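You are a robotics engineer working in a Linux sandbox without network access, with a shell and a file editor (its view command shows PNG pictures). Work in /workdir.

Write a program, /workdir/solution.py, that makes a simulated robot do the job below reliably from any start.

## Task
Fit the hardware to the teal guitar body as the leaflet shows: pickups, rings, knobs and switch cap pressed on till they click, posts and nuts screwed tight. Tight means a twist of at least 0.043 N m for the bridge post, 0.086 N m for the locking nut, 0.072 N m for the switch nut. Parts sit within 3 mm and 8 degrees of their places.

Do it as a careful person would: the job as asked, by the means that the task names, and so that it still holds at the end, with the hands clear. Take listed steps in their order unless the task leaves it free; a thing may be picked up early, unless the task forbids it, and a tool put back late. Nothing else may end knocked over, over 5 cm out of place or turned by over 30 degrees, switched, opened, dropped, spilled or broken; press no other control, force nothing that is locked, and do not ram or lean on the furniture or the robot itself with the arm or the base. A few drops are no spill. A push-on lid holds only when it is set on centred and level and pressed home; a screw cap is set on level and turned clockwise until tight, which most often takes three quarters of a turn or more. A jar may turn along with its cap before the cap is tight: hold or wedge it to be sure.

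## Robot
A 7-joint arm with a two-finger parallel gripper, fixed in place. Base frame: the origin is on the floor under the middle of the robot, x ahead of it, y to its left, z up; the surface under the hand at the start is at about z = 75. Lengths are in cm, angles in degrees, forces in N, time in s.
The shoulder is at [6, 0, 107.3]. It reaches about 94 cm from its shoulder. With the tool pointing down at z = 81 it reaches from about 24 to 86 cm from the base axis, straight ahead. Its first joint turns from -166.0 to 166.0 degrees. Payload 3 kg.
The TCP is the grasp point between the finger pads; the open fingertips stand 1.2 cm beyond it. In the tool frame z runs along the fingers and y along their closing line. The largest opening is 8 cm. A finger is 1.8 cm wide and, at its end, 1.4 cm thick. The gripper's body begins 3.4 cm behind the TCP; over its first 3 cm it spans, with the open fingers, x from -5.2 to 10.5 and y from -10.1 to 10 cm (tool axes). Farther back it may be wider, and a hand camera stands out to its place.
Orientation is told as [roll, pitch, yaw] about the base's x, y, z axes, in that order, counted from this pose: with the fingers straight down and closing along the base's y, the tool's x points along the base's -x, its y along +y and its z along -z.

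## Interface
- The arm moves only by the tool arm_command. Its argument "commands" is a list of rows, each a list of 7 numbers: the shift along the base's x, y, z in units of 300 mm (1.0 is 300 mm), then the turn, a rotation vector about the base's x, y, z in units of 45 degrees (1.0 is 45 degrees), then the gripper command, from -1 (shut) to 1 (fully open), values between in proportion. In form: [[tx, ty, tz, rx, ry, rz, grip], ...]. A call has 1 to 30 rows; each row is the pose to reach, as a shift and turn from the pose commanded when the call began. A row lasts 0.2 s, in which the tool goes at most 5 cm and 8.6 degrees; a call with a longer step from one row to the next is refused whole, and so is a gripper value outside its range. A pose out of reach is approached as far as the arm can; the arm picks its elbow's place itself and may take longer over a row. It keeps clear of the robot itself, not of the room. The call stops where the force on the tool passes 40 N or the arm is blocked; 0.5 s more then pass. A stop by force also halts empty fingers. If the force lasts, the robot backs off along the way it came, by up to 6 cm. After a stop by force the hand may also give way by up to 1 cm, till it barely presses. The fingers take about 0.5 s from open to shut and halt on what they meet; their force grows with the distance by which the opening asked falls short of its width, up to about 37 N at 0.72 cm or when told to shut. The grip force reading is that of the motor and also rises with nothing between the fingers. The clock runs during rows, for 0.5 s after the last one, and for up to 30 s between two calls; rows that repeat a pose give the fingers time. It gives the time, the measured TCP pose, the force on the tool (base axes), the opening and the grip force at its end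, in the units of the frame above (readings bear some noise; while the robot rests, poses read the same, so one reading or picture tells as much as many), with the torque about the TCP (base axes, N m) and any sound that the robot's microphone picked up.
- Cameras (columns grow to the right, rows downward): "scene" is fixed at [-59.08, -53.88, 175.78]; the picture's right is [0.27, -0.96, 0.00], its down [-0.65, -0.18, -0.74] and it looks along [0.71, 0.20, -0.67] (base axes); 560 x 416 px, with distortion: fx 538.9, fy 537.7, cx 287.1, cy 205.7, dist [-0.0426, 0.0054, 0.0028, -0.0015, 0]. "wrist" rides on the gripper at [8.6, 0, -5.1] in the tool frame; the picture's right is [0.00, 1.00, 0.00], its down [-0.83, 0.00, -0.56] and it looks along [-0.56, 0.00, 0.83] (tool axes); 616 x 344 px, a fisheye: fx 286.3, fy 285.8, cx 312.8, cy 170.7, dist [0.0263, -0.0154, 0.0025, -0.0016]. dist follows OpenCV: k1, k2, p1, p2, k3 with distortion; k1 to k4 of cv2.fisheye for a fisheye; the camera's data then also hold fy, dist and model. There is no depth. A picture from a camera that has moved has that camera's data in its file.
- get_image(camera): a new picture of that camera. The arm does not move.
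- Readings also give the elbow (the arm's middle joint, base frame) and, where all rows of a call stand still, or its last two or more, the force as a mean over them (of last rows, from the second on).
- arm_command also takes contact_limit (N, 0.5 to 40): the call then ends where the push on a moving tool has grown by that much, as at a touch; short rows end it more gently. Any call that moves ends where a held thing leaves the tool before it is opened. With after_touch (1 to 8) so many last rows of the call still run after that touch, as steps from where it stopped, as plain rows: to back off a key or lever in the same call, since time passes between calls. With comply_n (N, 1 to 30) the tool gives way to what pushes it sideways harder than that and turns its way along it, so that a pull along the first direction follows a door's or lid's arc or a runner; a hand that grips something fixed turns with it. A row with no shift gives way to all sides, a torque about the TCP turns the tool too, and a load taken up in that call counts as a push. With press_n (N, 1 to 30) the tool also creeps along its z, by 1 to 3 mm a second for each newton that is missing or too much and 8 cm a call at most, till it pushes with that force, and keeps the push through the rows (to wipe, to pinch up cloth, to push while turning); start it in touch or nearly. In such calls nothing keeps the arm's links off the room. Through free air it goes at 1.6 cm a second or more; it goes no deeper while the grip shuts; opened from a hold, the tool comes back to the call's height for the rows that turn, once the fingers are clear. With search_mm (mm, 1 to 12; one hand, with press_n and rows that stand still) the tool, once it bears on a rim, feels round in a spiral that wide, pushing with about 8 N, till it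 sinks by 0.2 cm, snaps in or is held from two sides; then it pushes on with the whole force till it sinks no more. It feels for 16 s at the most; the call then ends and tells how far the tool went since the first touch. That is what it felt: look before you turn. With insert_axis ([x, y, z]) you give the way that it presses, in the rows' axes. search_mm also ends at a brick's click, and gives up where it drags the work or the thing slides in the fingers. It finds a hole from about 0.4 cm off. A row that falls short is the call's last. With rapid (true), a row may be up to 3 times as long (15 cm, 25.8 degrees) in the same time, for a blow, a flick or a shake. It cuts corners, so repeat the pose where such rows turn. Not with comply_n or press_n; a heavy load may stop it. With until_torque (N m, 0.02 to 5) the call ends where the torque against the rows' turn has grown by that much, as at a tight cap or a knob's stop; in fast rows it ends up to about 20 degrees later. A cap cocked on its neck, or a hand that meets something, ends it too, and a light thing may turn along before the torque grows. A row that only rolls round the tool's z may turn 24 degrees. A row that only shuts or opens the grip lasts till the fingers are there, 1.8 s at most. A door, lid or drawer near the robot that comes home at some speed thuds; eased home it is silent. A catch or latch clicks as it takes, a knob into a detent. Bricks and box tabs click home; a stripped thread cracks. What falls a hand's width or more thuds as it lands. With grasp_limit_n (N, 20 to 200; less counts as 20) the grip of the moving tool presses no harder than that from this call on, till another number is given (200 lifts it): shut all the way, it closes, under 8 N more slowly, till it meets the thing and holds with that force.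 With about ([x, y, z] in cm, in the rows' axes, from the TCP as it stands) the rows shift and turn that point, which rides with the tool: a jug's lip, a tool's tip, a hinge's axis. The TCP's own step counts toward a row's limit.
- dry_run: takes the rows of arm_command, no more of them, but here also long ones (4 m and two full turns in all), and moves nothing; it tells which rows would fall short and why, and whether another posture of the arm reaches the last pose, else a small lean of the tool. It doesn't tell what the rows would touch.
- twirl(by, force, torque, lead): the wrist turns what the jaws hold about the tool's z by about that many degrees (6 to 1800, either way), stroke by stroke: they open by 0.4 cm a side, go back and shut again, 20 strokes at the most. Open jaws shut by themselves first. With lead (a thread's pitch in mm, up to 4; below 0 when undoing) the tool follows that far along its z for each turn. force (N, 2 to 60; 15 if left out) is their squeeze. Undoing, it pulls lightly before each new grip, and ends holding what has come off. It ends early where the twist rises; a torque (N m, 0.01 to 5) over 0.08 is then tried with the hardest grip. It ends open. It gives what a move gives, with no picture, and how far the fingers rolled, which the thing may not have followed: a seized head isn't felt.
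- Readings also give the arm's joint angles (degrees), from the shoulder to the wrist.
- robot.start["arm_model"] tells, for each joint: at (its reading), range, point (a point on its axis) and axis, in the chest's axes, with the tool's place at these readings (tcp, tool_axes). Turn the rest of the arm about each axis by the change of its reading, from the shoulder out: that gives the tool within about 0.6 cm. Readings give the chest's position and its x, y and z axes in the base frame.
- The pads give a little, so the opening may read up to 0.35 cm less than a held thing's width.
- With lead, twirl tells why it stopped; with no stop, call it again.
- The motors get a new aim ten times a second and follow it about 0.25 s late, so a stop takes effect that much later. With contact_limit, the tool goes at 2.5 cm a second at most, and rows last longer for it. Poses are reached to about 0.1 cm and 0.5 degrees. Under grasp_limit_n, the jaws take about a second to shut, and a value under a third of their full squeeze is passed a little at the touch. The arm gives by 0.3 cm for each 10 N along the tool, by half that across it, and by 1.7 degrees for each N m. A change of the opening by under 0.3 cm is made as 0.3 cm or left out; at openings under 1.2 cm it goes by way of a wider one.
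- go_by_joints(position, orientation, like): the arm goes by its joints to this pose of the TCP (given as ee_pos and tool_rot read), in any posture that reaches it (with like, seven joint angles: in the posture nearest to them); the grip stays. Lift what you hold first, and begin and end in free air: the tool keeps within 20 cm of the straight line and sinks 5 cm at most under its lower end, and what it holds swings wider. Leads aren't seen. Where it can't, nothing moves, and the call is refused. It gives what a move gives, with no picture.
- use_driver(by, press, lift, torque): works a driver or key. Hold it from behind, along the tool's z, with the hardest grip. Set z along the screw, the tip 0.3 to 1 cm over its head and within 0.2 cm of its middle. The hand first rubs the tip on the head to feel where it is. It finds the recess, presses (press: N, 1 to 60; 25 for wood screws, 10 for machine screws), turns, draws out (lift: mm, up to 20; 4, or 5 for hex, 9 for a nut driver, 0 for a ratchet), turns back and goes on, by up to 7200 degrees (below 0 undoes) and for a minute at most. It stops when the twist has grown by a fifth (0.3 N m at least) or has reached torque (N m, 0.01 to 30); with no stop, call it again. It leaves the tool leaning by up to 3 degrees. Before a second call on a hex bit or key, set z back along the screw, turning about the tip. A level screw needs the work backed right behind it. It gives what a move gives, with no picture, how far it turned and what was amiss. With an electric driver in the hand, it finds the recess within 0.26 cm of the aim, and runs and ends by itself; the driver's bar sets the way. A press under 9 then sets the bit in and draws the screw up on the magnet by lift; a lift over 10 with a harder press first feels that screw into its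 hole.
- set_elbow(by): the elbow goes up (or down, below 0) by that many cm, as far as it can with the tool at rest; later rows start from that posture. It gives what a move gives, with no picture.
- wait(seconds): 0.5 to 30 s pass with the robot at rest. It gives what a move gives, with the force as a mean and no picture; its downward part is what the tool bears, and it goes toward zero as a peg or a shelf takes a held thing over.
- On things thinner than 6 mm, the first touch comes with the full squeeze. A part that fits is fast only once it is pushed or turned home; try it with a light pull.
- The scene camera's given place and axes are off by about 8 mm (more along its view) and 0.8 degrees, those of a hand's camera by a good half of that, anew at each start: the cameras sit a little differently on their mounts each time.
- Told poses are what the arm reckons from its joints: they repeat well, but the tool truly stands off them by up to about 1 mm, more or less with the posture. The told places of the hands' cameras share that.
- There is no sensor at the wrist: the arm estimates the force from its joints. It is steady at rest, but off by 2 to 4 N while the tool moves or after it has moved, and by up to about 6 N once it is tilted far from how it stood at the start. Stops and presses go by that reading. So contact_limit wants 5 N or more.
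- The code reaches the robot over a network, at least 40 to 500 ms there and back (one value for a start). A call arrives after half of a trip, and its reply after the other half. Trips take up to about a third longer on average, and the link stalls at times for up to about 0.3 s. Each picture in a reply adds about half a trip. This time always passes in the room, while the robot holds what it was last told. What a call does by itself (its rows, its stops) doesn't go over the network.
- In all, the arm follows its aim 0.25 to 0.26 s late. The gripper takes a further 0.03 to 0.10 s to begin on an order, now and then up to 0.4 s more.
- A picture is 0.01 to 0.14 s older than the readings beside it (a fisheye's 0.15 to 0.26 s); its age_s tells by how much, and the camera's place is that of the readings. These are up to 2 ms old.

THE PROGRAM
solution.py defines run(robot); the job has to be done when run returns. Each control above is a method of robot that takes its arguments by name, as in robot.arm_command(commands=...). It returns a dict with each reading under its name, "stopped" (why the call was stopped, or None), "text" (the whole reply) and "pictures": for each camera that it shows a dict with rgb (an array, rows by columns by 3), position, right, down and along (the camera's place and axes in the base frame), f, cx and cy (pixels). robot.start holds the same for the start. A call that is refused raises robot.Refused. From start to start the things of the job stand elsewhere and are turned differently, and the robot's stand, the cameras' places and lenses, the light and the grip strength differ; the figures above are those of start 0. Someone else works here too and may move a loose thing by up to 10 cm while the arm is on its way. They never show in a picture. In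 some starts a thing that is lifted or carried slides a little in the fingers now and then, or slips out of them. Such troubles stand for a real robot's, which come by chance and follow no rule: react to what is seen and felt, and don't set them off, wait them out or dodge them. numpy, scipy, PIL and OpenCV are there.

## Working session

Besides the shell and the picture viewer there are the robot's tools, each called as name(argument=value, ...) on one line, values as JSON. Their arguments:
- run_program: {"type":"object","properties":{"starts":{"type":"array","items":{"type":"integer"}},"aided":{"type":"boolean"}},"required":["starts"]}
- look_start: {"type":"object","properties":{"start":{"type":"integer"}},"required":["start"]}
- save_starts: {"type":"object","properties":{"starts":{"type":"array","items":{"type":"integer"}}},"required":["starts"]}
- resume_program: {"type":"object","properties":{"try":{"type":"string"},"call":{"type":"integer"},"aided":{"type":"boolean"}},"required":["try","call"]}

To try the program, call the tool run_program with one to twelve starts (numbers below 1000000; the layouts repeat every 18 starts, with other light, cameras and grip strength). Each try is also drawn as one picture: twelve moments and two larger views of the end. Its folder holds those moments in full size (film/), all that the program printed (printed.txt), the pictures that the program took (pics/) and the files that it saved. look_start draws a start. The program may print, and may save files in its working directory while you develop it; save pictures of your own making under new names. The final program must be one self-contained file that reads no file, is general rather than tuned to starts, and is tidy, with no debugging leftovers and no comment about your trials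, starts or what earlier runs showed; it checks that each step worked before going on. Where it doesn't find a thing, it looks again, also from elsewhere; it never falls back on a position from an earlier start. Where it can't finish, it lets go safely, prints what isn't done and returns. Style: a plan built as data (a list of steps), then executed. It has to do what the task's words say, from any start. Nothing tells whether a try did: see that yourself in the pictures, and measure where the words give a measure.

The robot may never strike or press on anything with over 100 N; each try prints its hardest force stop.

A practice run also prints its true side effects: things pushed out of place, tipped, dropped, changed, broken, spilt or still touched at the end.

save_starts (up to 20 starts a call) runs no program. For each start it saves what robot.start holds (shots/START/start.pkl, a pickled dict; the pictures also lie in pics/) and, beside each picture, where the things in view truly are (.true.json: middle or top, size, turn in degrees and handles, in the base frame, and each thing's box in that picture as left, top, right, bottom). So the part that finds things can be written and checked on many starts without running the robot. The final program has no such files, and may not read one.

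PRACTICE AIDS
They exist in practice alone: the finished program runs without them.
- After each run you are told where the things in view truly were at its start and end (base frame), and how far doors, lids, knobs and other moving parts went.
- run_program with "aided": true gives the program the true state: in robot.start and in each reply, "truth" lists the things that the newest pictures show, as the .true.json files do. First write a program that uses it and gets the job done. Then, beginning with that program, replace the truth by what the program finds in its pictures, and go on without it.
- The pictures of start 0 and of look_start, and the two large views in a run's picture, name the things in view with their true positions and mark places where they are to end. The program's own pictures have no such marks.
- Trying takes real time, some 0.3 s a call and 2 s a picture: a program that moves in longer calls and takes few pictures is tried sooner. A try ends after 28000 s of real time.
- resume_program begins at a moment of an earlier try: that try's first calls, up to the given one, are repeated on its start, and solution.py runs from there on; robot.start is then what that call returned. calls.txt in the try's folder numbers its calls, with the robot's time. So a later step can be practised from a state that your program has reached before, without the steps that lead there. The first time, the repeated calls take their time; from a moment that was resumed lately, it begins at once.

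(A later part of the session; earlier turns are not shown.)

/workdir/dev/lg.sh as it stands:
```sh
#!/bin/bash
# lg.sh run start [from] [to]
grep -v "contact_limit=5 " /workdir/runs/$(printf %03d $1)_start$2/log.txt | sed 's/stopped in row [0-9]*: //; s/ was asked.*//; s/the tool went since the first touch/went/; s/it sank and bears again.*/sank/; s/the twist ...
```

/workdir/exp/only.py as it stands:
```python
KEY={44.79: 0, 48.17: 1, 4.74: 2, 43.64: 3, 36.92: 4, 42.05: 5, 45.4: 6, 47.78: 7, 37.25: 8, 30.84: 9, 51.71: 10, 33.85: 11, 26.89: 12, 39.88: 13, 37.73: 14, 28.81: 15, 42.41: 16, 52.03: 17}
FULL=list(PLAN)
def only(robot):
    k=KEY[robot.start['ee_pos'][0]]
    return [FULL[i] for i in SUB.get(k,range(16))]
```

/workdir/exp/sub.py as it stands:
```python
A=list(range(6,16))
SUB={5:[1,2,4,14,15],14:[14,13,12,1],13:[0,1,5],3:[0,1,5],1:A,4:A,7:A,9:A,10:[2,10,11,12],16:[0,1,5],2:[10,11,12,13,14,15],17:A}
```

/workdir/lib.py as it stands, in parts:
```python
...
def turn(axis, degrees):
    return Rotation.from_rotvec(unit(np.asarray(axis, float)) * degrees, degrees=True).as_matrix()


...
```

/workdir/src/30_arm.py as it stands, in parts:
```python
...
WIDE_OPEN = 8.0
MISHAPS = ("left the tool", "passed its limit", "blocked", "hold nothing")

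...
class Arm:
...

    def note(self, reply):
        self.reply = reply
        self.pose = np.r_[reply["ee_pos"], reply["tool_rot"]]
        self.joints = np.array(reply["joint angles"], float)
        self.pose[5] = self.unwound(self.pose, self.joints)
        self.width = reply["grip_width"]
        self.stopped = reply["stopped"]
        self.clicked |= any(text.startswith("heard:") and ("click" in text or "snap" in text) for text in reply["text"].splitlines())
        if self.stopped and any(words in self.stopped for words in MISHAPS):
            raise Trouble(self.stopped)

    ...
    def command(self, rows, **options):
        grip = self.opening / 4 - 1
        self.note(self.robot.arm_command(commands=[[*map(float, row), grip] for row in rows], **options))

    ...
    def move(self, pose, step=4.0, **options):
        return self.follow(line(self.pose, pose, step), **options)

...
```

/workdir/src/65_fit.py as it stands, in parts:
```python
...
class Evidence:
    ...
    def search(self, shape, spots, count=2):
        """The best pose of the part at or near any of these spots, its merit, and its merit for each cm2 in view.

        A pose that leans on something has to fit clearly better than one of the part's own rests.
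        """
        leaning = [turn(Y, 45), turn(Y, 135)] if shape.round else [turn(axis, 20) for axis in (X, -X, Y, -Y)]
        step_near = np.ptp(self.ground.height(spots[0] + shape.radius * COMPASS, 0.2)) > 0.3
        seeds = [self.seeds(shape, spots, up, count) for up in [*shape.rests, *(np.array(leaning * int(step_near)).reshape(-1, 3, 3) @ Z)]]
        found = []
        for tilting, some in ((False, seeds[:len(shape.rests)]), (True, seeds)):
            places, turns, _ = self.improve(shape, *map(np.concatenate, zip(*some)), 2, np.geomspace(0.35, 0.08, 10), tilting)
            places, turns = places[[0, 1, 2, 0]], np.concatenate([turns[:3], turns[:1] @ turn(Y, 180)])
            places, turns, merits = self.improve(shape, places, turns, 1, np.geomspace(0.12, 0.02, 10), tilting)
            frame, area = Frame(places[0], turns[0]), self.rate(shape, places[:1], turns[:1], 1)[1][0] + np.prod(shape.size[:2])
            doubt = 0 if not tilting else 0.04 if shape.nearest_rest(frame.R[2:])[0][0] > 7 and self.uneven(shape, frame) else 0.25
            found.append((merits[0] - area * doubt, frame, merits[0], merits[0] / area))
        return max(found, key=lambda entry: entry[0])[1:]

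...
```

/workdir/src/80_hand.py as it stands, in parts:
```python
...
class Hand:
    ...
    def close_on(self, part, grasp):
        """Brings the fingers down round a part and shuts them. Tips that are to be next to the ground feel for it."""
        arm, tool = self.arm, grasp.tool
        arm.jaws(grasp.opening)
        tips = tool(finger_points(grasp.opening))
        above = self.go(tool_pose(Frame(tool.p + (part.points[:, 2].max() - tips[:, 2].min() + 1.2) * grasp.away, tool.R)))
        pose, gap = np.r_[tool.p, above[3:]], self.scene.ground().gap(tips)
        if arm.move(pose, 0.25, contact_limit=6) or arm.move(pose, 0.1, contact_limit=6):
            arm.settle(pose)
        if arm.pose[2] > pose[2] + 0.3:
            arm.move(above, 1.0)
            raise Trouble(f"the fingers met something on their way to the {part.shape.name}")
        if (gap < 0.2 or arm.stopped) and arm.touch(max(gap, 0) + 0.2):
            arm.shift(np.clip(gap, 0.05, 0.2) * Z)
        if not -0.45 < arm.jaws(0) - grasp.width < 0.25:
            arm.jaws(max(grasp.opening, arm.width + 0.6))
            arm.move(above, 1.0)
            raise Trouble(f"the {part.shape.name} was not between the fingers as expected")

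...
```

```bash
cd /workdir; grep -n -A12 "def touch" runs/017_start0/solution.py; grep -n -A10 "def feel_top" runs/017_start0/solution.py; for s in 0 6 13; do head -5 runs/017_start$s/log.txt | cut -c1-200; done; for s in 5 14 3 7 9 10 2; do head -2 runs/018_start$s/log.txt; done
```

```text
313:    def touch(self, depth):
314-        """Goes down by this much at most, till two touches agree. Tells whether it stands on something."""
315-        goal, last = shifted(self.pose, -depth * Z), np.inf
316-        for step in (0.16, 0.08, 0.08, 0.08, 0.08):
317-            if self.move(goal, step, contact_limit=5):
318-                return False
319-            if last - self.pose[2] < 0.06:
320-                break
321-            last = self.pose[2]
322-        return True
323-
324-    def rest(self, rows=2, **options):
325-        self.command([np.zeros(6)] * rows, **options)
1465:    def feel_top(self):
1466-        """The height of the body's top, by a touch with the fingertips."""
1467-        arm, body = self.arm, self.scene.body
1468-        arm.jaws(0)
1469-        for yaw in facing_yaws(arm, body, body((*BARE_SPOT, TIP)))[:1]:
1470-            travel(arm, np.r_[body((*BARE_SPOT, TIP + 1.5)), 0, 0, yaw], self.scene.relief())
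1471-            if arm.touch(2.5):
1472-                return arm.pose[2] - TIP
1473-        raise Trouble("the body's top was not felt")
1474-
1475-    def set_up(self):
    20   calibration 5 views 328 z 79.14 yaw 45.48
    28     #16 contact_limit=5 [5.89 6.82 1.28] F [-1.  0.  6.] w 0.0 stopped in row 11: TOUCH was asked; the commanded pose now l
    29     #17 contact_limit=5 [5.9  6.82 1.28] F [-0. -1.  2.] w 0.0 stopped in row 3: TOUCH was asked; the commanded pose now li
    29    touch True tips 0.08 
    65   calibration 8 views 519 z 79.22 yaw 44.75
    15   calibration 5 views 332 z 79.23 yaw 133.48
    22     #16 contact_limit=5 [5.89 6.77 1.23] F [ 1.  3. -0.] w 0.0 stopped in row 12: TOUCH was asked; the commanded pose now l
    24     #17 contact_limit=5 [5.89 6.79 1.23] F [1. 3. 0.] w 0.0 stopped in row 4: TOUCH was asked; the commanded pose now li
    24    touch True tips 0.03 
    54   calibration 8 views 504 z 79.26 yaw 134.94
    19   calibration 5 views 400 z 79.17 yaw 90.13
    26     #16 contact_limit=5 [5.91 6.82 1.28] F [-0.  1. -1.] w 0.0 stopped in row 12: TOUCH was asked; the commanded pose now l
    28     #17 contact_limit=5 [5.91 6.83 1.28] F [-0.  0. -2.] w 0.0 stopped in row 4: TOUCH was asked; the commanded pose now li
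    28    touch True tips 0.08 
    74   calibration 8 views 600 z 79.25 yaw 89.98
    20   calibration 5 views 380 z 79.15 yaw 89.58
    29    touch True tips 0.10 
    21   calibration 5 views 374 z 79.27 yaw 89.23
    30    touch True tips -0.04 
    22   calibration 5 views 397 z 79.22 yaw 89.62
    33    touch True tips 0.02 
    24   calibration 5 views 382 z 79.25 yaw 90.05
    37    touch True tips -0.03 
    19   calibration 5 views 377 z 79.21 yaw 89.40
    28    touch True tips 0.01 
    19   calibration 5 views 365 z 79.01 yaw 90.10
    28    touch True tips 0.20 
    21   calibration 5 views 369 z 79.21 yaw 134.70
    31    touch True tips -0.02 
```

View /workdir/runs/018_start4/film/03_29s.png

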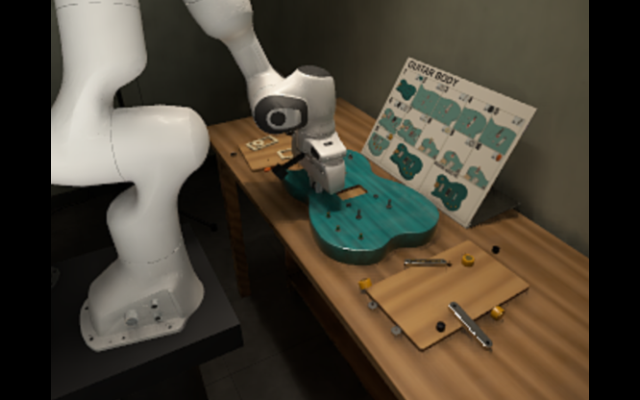

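```bash
cd /workdir; python3 - <<'E'
def sub(p,a,b):
    s=open(p).read(); assert s.count(a)==1,(p,a,s.count(a)); open(p,'w').write(s.replace(a,b))
sub('src/65_fit.py',"places, turns = places[[0, 1, 2, 0]], np.concatenate([turns[:3], turns[:1] @ turn(Y, 180)])","places, turns = np.r_[places[:3], places[:1]], np.r_[turns[:3], turns[:1] @ turn(Y, 180)]")
sub('src/30_arm.py','MISHAPS = ("left the tool", "passed its limit", "blocked", "hold nothing")','MISHAPS = ("left the tool", "blocked", "hold nothing")\nBUMP = "passed its limit"')
sub('src/30_arm.py','    def note(self, reply):\n','    def note(self, reply, feeling=False):\n')
sub('src/30_arm.py','any(words in self.stopped for words in MISHAPS):','any(words in self.stopped for words in MISHAPS + (BUMP,) * (not feeling)):')
sub('src/30_arm.py','for row in rows], **options))','for row in rows], **options), "contact_limit" in options)')
sub('src/30_arm.py','for step in (0.16, 0.08, 0.08, 0.08, 0.08):','for step in (0.1, 0.06, 0.06, 0.06, 0.06):')
sub('src/80_hand.py','arm.move(pose, 0.25, contact_limit=6)','arm.move(pose, 0.2, contact_limit=6)')
E
./build.sh exp/log.py exp/only.py exp/sub.py; cd dev; export OMP_NUM_THREADS=1; cat inv0.py | head -30; timeout 500 python3 inv0.py "[5]" | tail -5 | cut -c1-300
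```

```text
2078 solution.py
from fit0 import *
ORDER={-1:[KNOB]*3+[TAILPIECE,BRIDGE]+[LOCKING_NUT]*2+[POST]*2,1:[CAP,BLACK_PICKUP,CHROME_PICKUP,RING,RING,PLATE,SWITCH_NUT]}
NM={v:k for k,v in SH.items()}
if __name__=='__main__':
  Q={};bad=[]
  for s in eval(sys.argv[1]):
    log,sc=scene_of(s); vs=[e for e in log if e['label']=='survey']; t0=time.time()
    for side,V in ((1,vs[:6]),(-1,vs[6:])):
        T=[t for e in V for t in e['truth']]+[t for e in log for t in e['truth']]
        c=sc.racks[side].p+[0,0,.3]
        ev=Evidence([e['view'] for e in V],sc,c,24,.1)
        spots=sc.racks[side](grid(np.arange(-14,14.1,.5),np.arange(-19,19.1,.5),[0])); spots=spots[(ev.ground.height(spots,.2)<sc.table+3)&(ev.relief.height(spots,.2)<sc.table+3)]
        for sh in ORDER[side]+list({x:0 for x in ORDER[side] if x.round}):
            F,m,q=ev.scan(sh,spots); extra=sum(p.shape is sh for p in sc.parts)>=ORDER[side].count(sh)
            t=min([t for t in T if t['name']==NM[sh]],key=lambda t:np.linalg.norm(t['centre']-F.p)); d=np.linalg.norm(t['centre']-F.p)
            if extra: Q.setdefault('x '+sh.name,[]).append((q,m)); continue
            p=Part(sh,side,F); sc.parts.append(p); ev.forget(p); tilt=angle_between(F.up,Z); dt=tilt-t['tilt']
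            if sh in (RING,PLATE,SWITCH_NUT): dt=min(tilt,180-tilt)-min(t['tilt'],180-t['tilt'])
            if sh is KNOB and d>3 and q>.6: continue
            if d>.45 or abs(dt)>15 or q<.35:
                print(s,sh.name,t['tilt'],'d',round(d,2),round(dt),'q',round(q,2),round(m,1))
                for x in V: im=overlay(x['view'],sh,F,np.array(t['centre'])); cv2.putText(im,'%d:%d'%(s,t['tilt']),(2,10),0,.35,(255,255,0),1); bad.append(im)
            if d<.45: Q.setdefault(sh.name,[]).append((q,m))
    Q.setdefault('time',[]).append((time.time()-t0,0))
  for n,q in sorted(Q.items()): print(n.ljust(16),np.percentile(q,(0,50,100),0).T.round(2).tolist())
  if bad: sheet(bad,12,sys.argv[2])
x pickup ring    [[0.94, 0.94, 0.94], [113.65, 113.65, 113.65]]
x switch cap     [[1.12, 1.12, 1.12], [8.42, 8.42, 8.42]]
x switch nut     [[0.65, 0.65, 0.65], [9.35, 9.35, 9.35]]
x switch plate   [[0.98, 0.98, 0.98], [36.85, 36.85, 36.85]]
x tailpiece      [[0.8, 0.8, 0.8], [74.97, 74.97, 74.97]]
```

run_program(starts=[5,1,10,13], aided=true)

```text
start 5: the program ran to its end; ended at 709 s after 244 calls; force stops 1, the hardest at 40 N; side effects: none; picture: runs/019_start5/film.png
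truly, at the start (base frame, cm): teal guitar body middle [42.6, 12.5, 78.2], turned -90.0 degrees; tailpiece middle [31.2, -18.3, 76.7], turned -31.0 degrees; bridge middle [51.0, -21.8, 76.8], turned -90.0 degrees; switch plate middle [34.9, 50.3, 77.2], turned -89.0 degrees; bridge post middle [57.4, -15.6, 77.1], turned -113.0 degrees; bridge post middle [46.8, -28.3, 77.1], turned -157.0 degrees; locking nut middle [41.1, -28.7, 76.7], turned 101.0 degrees; locking nut middle [39.2, -11.5, 75.6], turned 56.0 degrees; chrome pickup middle [54.0, 40.0, 77.2], turned 125.0 degrees; black pickup middle [54.7, 53.4, 77.2], turned 103.0 degrees; pickup ring middle [44.5, 39.8, 76.5], turned -178.0 degrees; pickup ring middle [40.3, 53.5, 76.5], turned -10.0 degrees; switch nut middle [33.5, 40.8, 76.5], turned 151.0 degrees; switch cap middle [33.6, 55.3, 75.5], turned 89.0 degrees; control knob middle [53.6, -25.1, 76.8], turned 98.0 degrees; control knob middle [51.2, -17.8, 76.8], turned 50.0 degrees
truly, at the end (base frame, cm): teal guitar body middle [42.1, 12.7, 78.2], turned -91.0 degrees; tailpiece middle [41.9, 2.9, 80.1], turned 89.0 degrees; bridge middle [51.0, -21.8, 76.8], turned -90.0 degrees; switch plate middle [34.9, 50.3, 77.2], turned -89.0 degrees; bridge post middle [57.4, -15.6, 77.1], turned -113.0 degrees; bridge post middle [38.4, 7.8, 80.3], turned -120.0 degrees; locking nut middle [37.9, 3.0, 81.3], turned 124.0 degrees; locking nut middle [39.2, -11.5, 75.6], turned 56.0 degrees; chrome pickup middle [54.0, 40.0, 77.2], turned 125.0 degrees; black pickup middle [54.7, 53.4, 77.2], turned 103.0 degrees; pickup ring middle [44.5, 39.8, 76.5], turned -178.0 degrees; pickup ring middle [40.3, 53.5, 76.5], turned -10.0 degrees; switch nut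 middle [33.5, 40.8, 76.5], turned 151.0 degrees; control knob middle [31.5, 1.5, 80.1], turned 155.0 degrees; control knob middle [34.2, -3.1, 80.1], turned -43.0 degrees; control knob middle [35.0, -30.1, 76.3], turned -71.0 degrees
5 fitted, 0 troubles; END cpu 69 real 999

start 1: the program ran to its end; ended at 2083 s after 962 calls; force stops 0; side effects: none; picture: runs/019_start1/film.png
truly, at the start (base frame, cm): teal guitar body middle [62.6, 7.5, 78.2], turned -90.0 degrees; tailpiece middle [75.7, -33.4, 76.7], turned -82.0 degrees; bridge middle [69.7, -29.5, 76.8], turned -91.0 degrees; switch plate middle [55.1, 46.0, 77.2], turned -87.0 degrees; bridge post middle [69.8, -19.5, 75.9], turned -144.0 degrees; bridge post middle [76.3, -22.4, 77.1], turned 0.0 degrees; locking nut middle [59.9, -17.0, 75.6], turned 53.0 degrees; locking nut middle [53.1, -29.1, 76.7], turned 69.0 degrees; chrome pickup middle [73.3, 38.3, 77.2], turned -87.0 degrees; black pickup middle [77.3, 47.5, 77.2], turned -32.0 degrees; pickup ring middle [60.3, 41.3, 76.5], turned 126.0 degrees; pickup ring middle [54.8, 50.2, 76.4], turned 78.0 degrees; switch nut middle [54.1, 33.4, 76.5], turned -16.0 degrees; switch cap middle [73.9, 30.9, 75.5], turned -144.0 degrees; control knob middle [49.7, -20.8, 76.8], turned -70.0 degrees; control knob middle [59.4, -26.1, 76.8], turned 50.0 degrees
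truly, at the end (base frame, cm): teal guitar body middle [62.6, 7.5, 78.2], turned -90.0 degrees; tailpiece middle [75.7, -33.4, 76.7], turned -82.0 degrees; bridge middle [69.7, -29.5, 76.8], turned -91.0 degrees; bridge post middle [69.8, -19.5, 75.9], turned -144.0 degrees; bridge post middle [76.3, -22.4, 77.1], turned 0.0 degrees; locking nut middle [59.9, -17.0, 75.6], turned 53.0 degrees; locking nut middle [53.1, -29.1, 76.7], turned 69.0 degrees; chrome pickup middle [62.7, 17.2, 79.3], turned -90.0 degrees; black pickup middle [62.6, 7.4, 79.3], turned 90.0 degrees; pickup ring middle [62.7, 17.2, 79.6], turned 90.0 degrees; pickup ring middle [62.6, 7.4, 79.6], turned 90.0 degrees; switch nut middle [54.1, 33.4, 76.5], turned -16.0 degrees; control knob middle [49.7, -20.8, 76.8], turned -70.0 degrees; control knob middle [59.4, -26.1, 76.8], turned 50.0 degrees; control knob middle [57.8, -31.0, 76.8], turned -77.0 degrees; leaflet middle [89.4, 10.0, 88.3], turned -90.0 degrees
5 fitted, 7 troubles; ## Stopped, since the switch nut was not between the fingers as expected. Not done: switch nut, switch cap, kn END cpu 233 real 2240

start 10: the program ran to its end; ended at 2888 s after 1447 calls; force stops 2, the hardest at 40 N; side effects: none; picture: runs/019_start10/film.png
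truly, at the start (base frame, cm): teal guitar body middle [47.6, 12.5, 78.2], turned -90.0 degrees; tailpiece middle [47.7, -11.2, 75.5], turned 92.0 degrees; bridge middle [40.3, -29.7, 76.7], turned 151.0 degrees; switch plate middle [45.9, 52.0, 77.2], turned -100.0 degrees; bridge post middle [63.5, -13.2, 76.0], turned -46.0 degrees; bridge post middle [33.4, -16.1, 76.0], turned 130.0 degrees; locking nut middle [56.0, -15.9, 76.7], turned 10.0 degrees; locking nut middle [38.8, -15.2, 76.7], turned -106.0 degrees; chrome pickup middle [39.6, 54.8, 76.8], turned -10.0 degrees; black pickup middle [63.5, 53.4, 77.0], turned 108.0 degrees; pickup ring middle [62.4, 41.3, 76.5], turned -100.0 degrees; pickup ring middle [52.6, 54.4, 76.5], turned -170.0 degrees; switch nut middle [48.6, 39.1, 76.5], turned -1.0 degrees; switch cap middle [39.5, 43.8, 76.7], turned 119.0 degrees; control knob middle [40.7, -22.4, 76.8], turned -5.0 degrees; control knob middle [58.4, -30.2, 76.3], turned -108.0 degrees
truly, at the end (base frame, cm): teal guitar body middle [47.5, 12.5, 78.2], turned -90.0 degrees; switch plate middle [56.0, 26.4, 79.3], turned -153.0 degrees; bridge post middle [63.5, -13.2, 76.0], turned -46.0 degrees; bridge post middle [33.4, -16.1, 76.0], turned 130.0 degrees; chrome pickup middle [39.6, 54.8, 76.8], turned -10.0 degrees; black pickup middle [63.5, 53.4, 77.0], turned 108.0 degrees; pickup ring middle [62.4, 41.3, 76.5], turned -100.0 degrees; pickup ring middle [52.6, 54.4, 76.5], turned -170.0 degrees; switch nut middle [56.0, 26.4, 79.7], turned -47.0 degrees; switch cap middle [35.0, 45.3, 75.5], turned -122.0 degrees; pickup rack middle [53.5, 46.1, 76.3], turned -100.0 degrees
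3 fitted, 9 troubles; ## Stopped, since the switch cap would not stand upright. Not done: switch cap. END cpu 199 real 3623

start 13: the program ran to its end; ended at 1860 s after 834 calls; force stops 0; side effects: none; picture: runs/019_start13/film.png
truly, at the start (base frame, cm): teal guitar body middle [52.6, 17.5, 78.2], turned -90.0 degrees; tailpiece middle [61.0, -21.4, 76.7], turned -90.0 degrees; bridge middle [67.9, -5.0, 75.6], turned 92.0 degrees; switch plate middle [47.8, 57.3, 77.2], turned -97.0 degrees; bridge post middle [49.1, -6.9, 75.9], turned 28.0 degrees; bridge post middle [37.0, -20.5, 75.7], turned -130.0 degrees; locking nut middle [48.8, -25.3, 75.6], turned -153.0 degrees; locking nut middle [56.9, -6.7, 75.6], turned -5.0 degrees; chrome pickup middle [66.3, 46.8, 77.2], turned -43.0 degrees; black pickup middle [67.1, 59.6, 77.0], turned 57.0 degrees; pickup ring middle [55.4, 45.3, 76.5], turned -164.0 degrees; pickup ring middle [54.1, 58.1, 76.5], turned 160.0 degrees; switch nut middle [45.7, 42.4, 75.4], turned 68.0 degrees; switch cap middle [49.4, 49.9, 76.7], turned -75.0 degrees; control knob middle [53.3, -11.6, 76.8], turned -68.0 degrees; control knob middle [40.7, -7.9, 76.8], turned 44.0 degrees
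truly, at the end (base frame, cm): teal guitar body middle [52.5, 17.4, 78.2], turned -90.0 degrees; tailpiece middle [61.0, -21.4, 76.7], turned -90.0 degrees; bridge middle [52.5, 12.5, 80.9], turned 90.0 degrees; switch plate middle [47.8, 57.3, 77.2], turned -97.0 degrees; bridge post middle [56.2, 12.5, 80.3], turned 43.0 degrees; bridge post middle [48.8, 12.5, 80.3], turned 152.0 degrees; locking nut middle [48.8, -25.3, 75.6], turned -153.0 degrees; locking nut middle [56.9, -6.7, 75.6], turned -5.0 degrees; chrome pickup middle [66.3, 46.8, 77.2], turned -43.0 degrees; black pickup middle [67.1, 59.6, 77.0], turned 57.0 degrees; pickup ring middle [55.4, 45.3, 76.5], turned -164.0 degrees; pickup ring middle [54.1, 58.1, 76.5], turned 160.0 degrees; switch nut middle [45.7, 42.4, 75.4], turned 68.0 degrees; switch cap middle [49.4, 49.9, 76.7], turned -75.0 degrees; control knob middle [53.3, -11.6, 76.8], turned -68.0 degrees; control knob middle [40.7, -7.9, 76.8], turned 44.0 degrees
3 fitted, 3 troubles; END cpu 130 real 1930
```

```bash
cd /workdir; dev/lg.sh 19 5 | grep -v "^ *[0-9]* touch True" | cut -c1-170; grep -n "passed" runs/019_start*/log.txt | cut -c1-220
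```

```text
 20 calibration 5 views 371 z 79.19 yaw 88.68
 63 calibration 8 views 560 z 79.26 yaw 90.06
 63 stock e0 [34. -1. -3.] 6 views; sought 7 missing ['knob', 'knob', 'knob', 'tailpiece', 'bridge', 'locking nut', 'locking nut', 'bridge post', 'bri
 63 stock e1 [-32. -1. -3.] 6 views; sought 9 missing []
 63 set up: body [42.62 11.56 79.26] yaw 90.1 r38 mount [0.53 0.1 0.34] [ 0.16 0.23 -0.56] cpu 61
 63 FIT bridge post (-3.8, 3.7) call 45 cpu 61
 105 close e2 bridge post at [-39.7 -4.2 -2. ] r49 tilt 0 TRUE tilt 0 err [0.1 0.1 0.1] q 0.80
 105 grasp pitch 0 roll 0 w 0.4 open 3.2 part in tool [0. 0. 1.45]
 114 settle [ 0.02 -0.02 -0.02] [ 0.02 -0.02 -0.02] 0
 116 width 0.29
 123 track [0.03 0.05] -0.04 yaw -90 n 87 held true-est [-0.08 -0.06 0.1 ] tilt 0
 129 gauge dz -0.02
 136 settle [ 0.01 -0.05 0. ] [ 0. -0.03 -0.03] 3
 140 entered h 0.43 off [-0.04 0.03]
 189 #75 lead=0.5,torque=0.085 [-3.81 3.73 1.78] F [-0. 0. -1.] w 2.77 720.0 [ 59 6 -40 166 18 10 1]
 191 #76 by=-2.1200000000000045 [-3.76 3.67 1.83] F [-1. 1. 0.] w 2.77 [ 94 17 -66 162 55 19 -25]
 244 #77 lead=0.5,torque=0.085 [-3.78 3.83 1.46] F [-1. 1. -0.] w 2.71 675.0 TIGHT
 254 ## fitted: bridge post
 254 FIT tailpiece (-8.6, 0) call 83 cpu 62
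 267 close e3 tailpiece at [-29.7 11.3 -2.5] r31 tilt 0 TRUE tilt 0 err [0. 0.1 0.1] q 0.85
 267 grasp pitch 0 roll 0 w 1.8 open 3.2 part in tool [0. 0. 0.95]
 283 settle [ 0.06 0.02 -0.03] [-0.06 0. 0.03] 3
 284 width 1.76
 289 track [0.1 0.47] -1.17 yaw -89 n 87 held true-est [-0.05 -0.03 0.07] tilt 0
 293 settle [-0.03 -0.07 -0.01] [ 0.03 -0. -0.07] 1
 299 #109 press_n=6,comply_n=2,insert_axis=[0, 0, -1] [-8.73 0.02 3.04] F [ 1. -2. -0.] w 1.76 
 303 entered h 0.44 off [-0.13 -0.03]
 313 ## fitted: tailpiece
 313 FIT locking nut (-8.6, 4.1) call 117 cpu 63
 325 close e4 locking nut at [-40.3 0.1 -2.6] r45 tilt 0 TRUE tilt 0 err [ 0.1 0.1 -0. ] q 0.77
 325 grasp pitch 0 roll 0 w 1.6 open 3.0 part in tool [0. 0. 0.9]
 338 settle [ 0.07 -0. 0.02] [ 0.05 -0.01 0.01] 3
 339 width 1.5
 346 track [-0.01 -0.13] 0.35 yaw -90 n 85 held true-est [-0.04 -0.06 -0.06] tilt 0
 353 gauge dz -0.15
 364 settle [0.08 0.01 0. ] [0.09 0.01 0.06] 3
 367 entered h 2.10 off [-0.05 0.07]
 414 #150 lead=0.9,torque=0.12 [-8.67 4.17 3.23] F [-1. 1. 0.] w 2.52 720.0 [105 13 -87 166 45 19 -24]
 415 #151 by=-1.5900000000000034 [-8.67 4.18 3.23] F [-1. 0. -1.] w 2.52 [105 19 -84 165 56 24 -32]
 462 #152 lead=0.9,torque=0.12 [-8.74 4.18 3.22] F [-1. -0. -2.] w 2.5 720.0 [105 11 -88 167 44 17 -23]
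 463 #153 by=-1.4099999999999966 [-8.72 4.18 3.23] F [ 0. -1. -2.] w 2.5 [105 17 -85 166 55 22 -31]
 511 #154 lead=0.9,torque=0.12 [-8.68 4.18 3.14] F [-0. 0. -2.] w 2.5 720.0 [104 11 -87 167 43 17 -23]
 512 #155 by=-0.8999999999999773 [-8.69 4.17 3.14] F [ 0. 0. -2.] w 2.5 [104 15 -85 166 51 19 -28]
 550 #156 lead=0.9,torque=0.12 [-8.68 4.19 3.14] F [ 2. -1. -1.] w 2.5 121.0 TIGHT
 560 ## fitted: locking nut
 560 FIT knob (-10.2, 10.4) call 162 cpu 64
 574 close e5 knob at [-36.5 -12. -2.3] r53 tilt 0 TRUE tilt 0 err [0.1 0.2 0.2] q 0.73
 574 grasp pitch 12 roll 0 w 2.5 open 3.9 part in tool [0.03 0. 1.04]
 585 settle [ 0.01 -0.03 0.03] [ 0.01 -0.03 0.03] 0
 586 width 2.4
 594 track [0.02 0.12] -0.31 yaw -90 n 86 held true-est [-0.11 -0.12 0.05] tilt 12
 597 settle [-0.02 -0. -0.02] [-0.02 -0. -0.02] 0
 602 #184 press_n=6,comply_n=2,insert_axis=[0, 0, -1] [-10.26 10.2 2.8 ] F [-1. -1. 5.] w 2.4 
 606 #185 press_n=5,search_mm=3,insert_axis=[0, 0, -1] [-10.29 10.2 2.01] F [-0. 1. 2.] w 2.4 went: [-0.01, -0.03, -0.8] sank
 608 entered h 0.33 off [-0.08 0.02]
 610 #188 contact_limit=22 [-10.34 10.18 1.87] F [-1. 1. 1.] w 2.4 heard: snap TOUCH
 613 ## fitted: knob
 613 FIT knob (-14.8, 7.6) call 190 cpu 65
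 628 close e6 knob at [-29.1 -9.7 -2.3] r48 tilt 0 TRUE tilt 0 err [0.1 0.2 0.2] q 0.68
 628 grasp pitch 0 roll 0 w 2.5 open 3.9 part in tool [-0.45 0. 0.72]
 638 settle [ 0.02 -0.04 -0.01] [ 0.03 -0.03 0.01] 1
 639 width 2.38
 641 set down at [-45.7 -10.3 -2.8] r56 pitch 0 tilt 0
 668 close e7 knob at [-45.7 -10.6 -3.4] r57 tilt 0 TRUE tilt 0 err [0.1 0.2 0.2] q 0.82
 668 grasp pitch 0 roll 0 w 2.5 open 3.9 part in tool [0. 0. 0.85]
 681 settle [-0.01 0.05 0.02] [0.03 0.01 0.01] 3
 682 width 2.38
 690 track [ 0. -0.05] 0.06 yaw -90 n 86 held true-est [-0.05 -0.1 0.15] tilt 0
 693 settle [ 0.02 0.01 -0.01] [ 0.02 0.01 -0.01] 0
 698 #238 press_n=6,comply_n=2,insert_axis=[0, 0, -1] [-14.9 7.69 2.2 ] F [-1. -1. 0.] w 2.38 
 702 entered h 0.35 off [-0.08 0.07]
 704 #241 contact_limit=22 [-14.89 7.67 1.62] F [ 1. 1. -1.] w 2.38 heard: snap TOUCH
 707 ## fitted: knob
 709 END cpu 69 real 999
runs/019_start10/log.txt:154:  1272     #586  [33.67 13.53 -2.76] F [-2.  1.  4.] w 1.26 stopped in row 1: the force on the tool passed its limit at  [  84   33  -22  128  107   22 -124]
runs/019_start10/log.txt:155:  1272 ##   trouble: stopped in row 1: the force on the tool passed its limit at 40 N (the readings are from after the stop); the commanded pose is now the measured one
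runs/019_start10/log.txt:299:  2433     #1206  [35.5  12.87 -2.78] F [-3. -2.  5.] w 1.46 stopped in row 1: the force on the tool passed its limit at  [  81   35  -18  125  105   20 -121]
runs/019_start10/log.txt:300:  2433 ##   trouble: stopped in row 1: the force on the tool passed its limit at 40 N (the readings are from after the stop); the commanded pose is now the measured one
```

```bash
cd /workdir; dev/lg.sh 19 1 | grep -v "^ *[0-9]* touch True\|settle\|calibr" | cut -c1-160 | head -150
```

```text
 78 stock e0 [36. -1. -3.] 6 views; sought 7 missing ['knob', 'knob', 'knob', 'tailpiece', 'bridge', 'locking nut', 'locking nut', 'bridge post', 'bri
 78 stock e1 [-35. 0. -3.] 6 views; sought 9 missing []
 78 set up: body [62.55 6.46 79.24] yaw 90.0 r56 mount [-0.05 -0.14 -0.48] [-0.79 0.06 -0.36] cpu 56
 78 FIT chrome pickup (10.8, 0) call 45 cpu 56
 121 close e2 chrome pickup at [ 31.9 -10.7 -1.9] r77 tilt 0 TRUE tilt 0 err [-0.1 0.1 0.1] q 0.83
 121 grasp pitch 0 roll 0 w 3.8 open 5.2 part in tool [0. 0. 1.45]
 139 width 3.76
 146 track [ 0. -0.03] -0.04 yaw -90 n 81 held true-est [-0.12 -0.06 -0.02] tilt 0
 158 entered h -0.86 off [-0.05 0.02]
 162 #68 contact_limit=22 [10.74 0.06 1.56] F [-1. -2. -1.] w 3.76 heard: snap TOUCH
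 166 ## fitted: chrome pickup
 166 FIT black pickup (1.0, 0) call 70 cpu 58
 178 close e3 black pickup at [ 41.1 -14.6 -2. ] r85 tilt 0 TRUE tilt 0 err [-0. 0.1 0. ] q 0.84
 178 grasp pitch -24 roll -0 w 3.8 open 5.2 part in tool [ 0.35 -0. 0.79]
 192 width 3.77
 195 set down at [34. -8.2 -1.1] r76 pitch -24 tilt 0
 227 close e4 black pickup at [34.2 -8.1 -1.9] r76 tilt 0 TRUE tilt 0 err [-0.1 0. 0.1] q 0.84
 227 grasp pitch 0 roll 0 w 3.8 open 5.2 part in tool [0. 0. 1.45]
 238 width 3.76
 246 track [-0. 0.02] 0.00 yaw -90 n 63 held true-est [0.04 0.06 0.04] tilt 0
 260 #113 press_n=6,comply_n=2,insert_axis=[0, 0, -1] [ 1.03 -0.06 2.43] F [ 1. -2. 4.] w 3.76 
 264 #114 press_n=5,search_mm=3,insert_axis=[0, 0, -1] [ 0.98 -0.15 1.73] F [ 1. -2. 2.] w 3.76 went: [0.09, -0.06, -0.7] sank
 268 entered h -0.85 off [-0.03 -0.2 ]
 271 #117 contact_limit=22 [ 0.94 -0.15 1.59] F [-0. -0. -2.] w 3.76 heard: snap TOUCH
 275 ## fitted: black pickup
 275 FIT pickup ring (10.8, 0) call 119 cpu 63
 289 close e5 pickup ring at [34.9 2.4 -2.7] r68 tilt 0 TRUE tilt 0 err [-0.1 0.1 0.1] q 0.82
 289 grasp pitch 0 roll 0 w 4.6 open 6.0 part in tool [0. 0. 1.1]
 307 width 4.52
 321 track [-0.01 -0.01] 0.26 yaw -90 n 43 held true-est [-0.05 0.02 0.04] tilt 0
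 336 entered h 0.16 off [ 0. -0.02]
 340 #152 contact_limit=22 [10.75 -0.07 1.47] F [ 1. -0. -1.] w 4.52 heard: snap TOUCH
 344 ## fitted: pickup ring
 344 FIT pickup ring (1.0, 0) call 154 cpu 65
 374 close e7 pickup ring at [43.8 7.7 -2.8] r69 tilt 162 TRUE tilt 18 err [-0. 0. 0.] q 0.90
 374 grasp pitch 0 roll -17 w 4.6 open 6.0 part in tool [3.87 0. 1.42]
 394 width 4.54
 398 set down at [37.3 -3.6 -1.5] r74 pitch 4 tilt 179
 429 close e8 pickup ring at [35.1 -0.3 -2.7] r70 tilt 0 TRUE tilt 0 err [-0.1 0. 0.1] q 0.82
 429 grasp pitch 0 roll 0 w 4.6 open 6.0 part in tool [0. 0. 1.1]
 443 width 4.52
 450 track [ 0.06 -0.04] 0.03 yaw -90 n 48 held true-est [-0.05 -0.01 0.11] tilt 0
 467 entered h 0.16 off [-0.07 -0. ]
 471 #209 contact_limit=22 [0.92 0.05 1.49] F [-2. -1. 1.] w 4.52 heard: snap TOUCH
 474 ## fitted: pickup ring
 474 FIT switch plate (15.0, -8.4) call 211 cpu 69
 488 close e9 switch plate at [39.6 7.4 -2. ] r67 tilt 0 TRUE tilt 0 err [-0. 0.1 0.1] q 0.89
 488 grasp pitch 0 roll 0 w 3.4 open 4.8 part in tool [0. 0. 0.95]
 502 width 3.22
 507 track [0.05 0.11] -0.34 yaw -90 n 51 held true-est [-0.02 0.11 0.07] tilt 1
 522 entered h 0.19 off [-0.06 0. ]
 534 ## fitted: switch plate
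 534 FIT switch nut (15.0, -8.4) call 238 cpu 70
 565 close e11 switch nut at [20.4 -6.5 0.4] r68 tilt 0 TRUE tilt 0 err [14.9 -6.5 3.2] q 0.07
 587 stock e12 [19. -7. 1.] 5 views; sought [('switch nut', True)] missing []
 615 close e14 switch nut at [8.4 8.5 0.4] r50 tilt 0 TRUE tilt 0 err [ -0.1 -18.4 3.2] q 0.14
 638 stock e15 [3. 9. 1.] 6 views; sought [('switch nut', True)] missing []
 666 close e17 switch nut at [-1.9 6. 0.4] r50 tilt 0 TRUE tilt 0 err [ 2.4 -28.7 3.2] q 0.16
 689 stock e18 [-9. 7. 1.] 6 views; sought [('switch nut', True)] missing []
 717 close e20 switch nut at [-1.2 9.8 0.4] r47 tilt 0 TRUE tilt 0 err [ -1.4 -28. 3.2] q 0.10
 717 ## trouble: the switch nut does not show plainly
 723 FIT switch nut (15.0, -8.4) call 324 cpu 89
 744 stock e21 [4. 5. 1.] 6 views; sought [('switch nut', True)] missing []
 772 close e23 switch nut at [15.4 2.3 0.4] r58 tilt 62 TRUE tilt 0 err [ 6.1 -11.4 3.1] q 0.24
 795 stock e24 [15. 4. 0.] 6 views; sought [('switch nut', True)] missing []
 823 close e26 switch nut at [13.8 0.3 0.9] r59 tilt 61 TRUE tilt 0 err [ 8.1 -13. 3.6] q 0.32
 846 stock e27 [15. -2. 0.] 6 views; sought [('switch nut', True)] missing []
 875 close e29 switch nut at [15.2 -2.1 0.4] r62 tilt 63 TRUE tilt 0 err [ 10.5 -11.7 3.2] q 0.32
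 897 stock e30 [15. -2. 0.] 6 views; sought [('switch nut', True)] missing []
 926 close e32 switch nut at [15.2 -2.2 0.4] r62 tilt 63 TRUE tilt 0 err [ 10.6 -11.6 3.2] q 0.30
 926 ## trouble: the switch nut does not show plainly
 933 FIT switch nut (15.0, -8.4) call 422 cpu 113
 953 stock e33 [15. -2. 0.] 6 views; sought [('switch nut', True)] missing []
 982 close e35 switch nut at [15.2 -2.2 0.4] r62 tilt 53 TRUE tilt 0 err [ 10.7 -11.6 3.2] q 0.29
 1004 stock e36 [15. -2. 0.] 6 views; sought [('switch nut', True)] missing []
 1032 close e38 switch nut at [15.2 2.2 0.4] r58 tilt 29 TRUE tilt 0 err [ 6.2 -11.6 3.1] q 0.28
 1054 stock e39 [15. -2. 0.] 6 views; sought [('switch nut', True)] missing []
 1083 close e41 switch nut at [13.9 0.3 0.9] r59 tilt 120 TRUE tilt 0 err [ 8.1 -12.9 3.6] q 0.30
 1105 stock e42 [15. -2. 0.] 6 views; sought [('switch nut', True)] missing []
 1133 close e44 switch nut at [13.9 0.4 0.8] r59 tilt 119 TRUE tilt 0 err [ 8. -13. 3.6] q 0.33
 1133 DRAG
 1147 touch False tips 1.18 
 1176 close e46 switch nut at [14.3 4.2 0.7] r56 tilt 27 TRUE tilt 0 err [ 4.2 -12.5 3.4] q 0.26
 1200 stock e47 [14. 0. 1.] 6 views; sought [('switch nut', False)] missing ['switch nut']
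 1221 stock e48 [35. -1. -3.] 6 views; sought [('switch nut', True)] missing []
 1236 close e49 switch nut at [15.2 -5.9 0.8] r66 tilt 90 TRUE tilt 0 err [ 14.3 -11.7 3.6] q 0.17
 1258 stock e50 [20. -8. 1.] 6 views; sought [('switch nut', False)] missing ['switch nut']
 1278 stock e51 [35. -1. -3.] 6 views; sought [('switch nut', True)] missing []
 1305 close e53 switch nut at [13.9 -1.6 0.9] r61 tilt 67 TRUE tilt 0 err [ 10. -13. 3.6] q 0.40
 1305 grasp pitch -27 roll 14 w 1.8 open 2.5 part in tool [-0.76 -0. 1.06]
 1332 ## trouble: the switch nut was not between the fingers as expected
 1336 FIT switch nut (15.0, -8.4) call 612 cpu 155
 1368 close e55 switch nut at [15.2 -2.1 0.3] r62 tilt 61 TRUE tilt 0 err [ 10.6 -11.6 3.1] q 0.34
 1390 stock e56 [14. -2. 1.] 6 views; sought [('switch nut', False)] missing ['switch nut']
 1411 stock e57 [35. -1. -3.] 6 views; sought [('switch nut', False)] missing ['switch nut']
 1434 stock e58 [0. 0. 0.] 6 views; sought [('switch nut', True)] missing []
 1462 close e60 switch nut at [-13.5 -6.2 0.4] r63 tilt 0 TRUE tilt 0 err [ 14.5 -40.4 3.2] q 0.09
 1484 stock e61 [-9. -2. 1.] 6 views; sought [('switch nut', True)] missing []
 1512 close e63 switch nut at [7.6 8.3 0.4] r50 tilt 0 TRUE tilt 0 err [ 0.1 -19.3 3.2] q 0.19
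 1535 stock e64 [2. 8. 0.] 6 views; sought [('switch nut', True)] missing []
 1563 close e66 switch nut at [14.2 4.7 0.8] r55 tilt 32 TRUE tilt 0 err [ 3.7 -12.6 3.5] q 0.27
 1563 ## trouble: the switch nut does not show plainly
 1569 FIT switch nut (15.0, -8.4) call 723 cpu 179
 1589 stock e67 [14. 5. 1.] 6 views; sought [('switch nut', True)] missing []
 1613 close e69 switch nut at [15.4 -2.3 0.4] r62 tilt 63 TRUE tilt 0 err [ 10.7 -11.5 3.1] q 0.34
 1635 stock e70 [15. -2. 0.] 6 views; sought [('switch nut', True)] missing []
 1664 close e72 switch nut at [15.2 -2.2 0.4] r62 tilt 119 TRUE tilt 0 err [ 10.6 -11.6 3.1] q 0.30
 1686 stock e73 [15. -2. 1.] 6 views; sought [('switch nut', True)] missing []
 1715 close e75 switch nut at [15.2 -2.2 0.4] r62 tilt 119 TRUE tilt 0 err [ 10.6 -11.6 3.2] q 0.24
 1737 stock e76 [15. -2. 0.] 6 views; sought [('switch nut', True)] missing []
 1766 close e78 switch nut at [13.9 0.1 0.9] r60 tilt 119 TRUE tilt 0 err [ 8.3 -13. 3.6] q 0.31
 1766 grasp pitch -21 roll 26 w 1.8 open 2.5 part in tool [-0.63 -0. 1.07]
 1788 touch False tips 0.11 
 1793 ## trouble: the switch nut was not between the fingers as expected
 1797 FIT switch nut (15.0, -8.4) call 827 cpu 203
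 1828 close e80 switch nut at [15.1 -2.1 0.4] r62 tilt 65 TRUE tilt 0 err [ 10.6 -11.7 3.1] q 0.27
 1851 stock e81 [14. 0. 1.] 6 views; sought [('switch nut', False)] missing ['switch nut']
 1873 stock e82 [35. -1. -3.] 6 views; sought [('switch nut', False)] missing ['switch nut']
 1894 stock e83 [0. 0. 0.] 6 views; sought [('switch nut', True)] missing []
 1921 close e85 switch nut at [-8.6 -4.1 0.1] r60 tilt 0 TRUE tilt 0 err [ 12.4 -35.4 2.9] q 0.43
 1921 DRAG
 1921 ## trouble: the fingers cannot get at the switch nut
 1929 FIT switch nut (15.0, -8.4) call 890 cpu 218
 1953 close e87 switch nut at [-11.5 -9.7 0.4] r66 tilt 0 TRUE tilt 0 err [ 18.1 -38.4 3.2] q 0.11
 1975 stock e88 [-9. -4. 0.] 6 views; sought [('switch nut', True)] missing []
 2003 close e90 switch nut at [-2.2 10.5 0.4] r46 tilt 0 TRUE tilt 0 err [ -2.1 -29. 3.1] q 0.13
 2026 stock e91 [3. 6. 0.] 6 views; sought [('switch nut', True)] missing []
 2054 close e93 switch nut at [3.2 5.7 0.7] r51 tilt 29 TRUE tilt 0 err [ 2.7 -23.6 3.4] q 0.36
 2054 grasp pitch -4 roll 7 w 1.8 open 2.5 part in tool [-0.71 -0. 1.05]
 2079 ## trouble: the switch nut was not between the fingers as expected
 2082 ## Stopped, since the switch nut was not between the fingers as expected. Not done: switch nut, switch cap, knob, knob, knob.
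 2082 END cpu 233 real 2240
```

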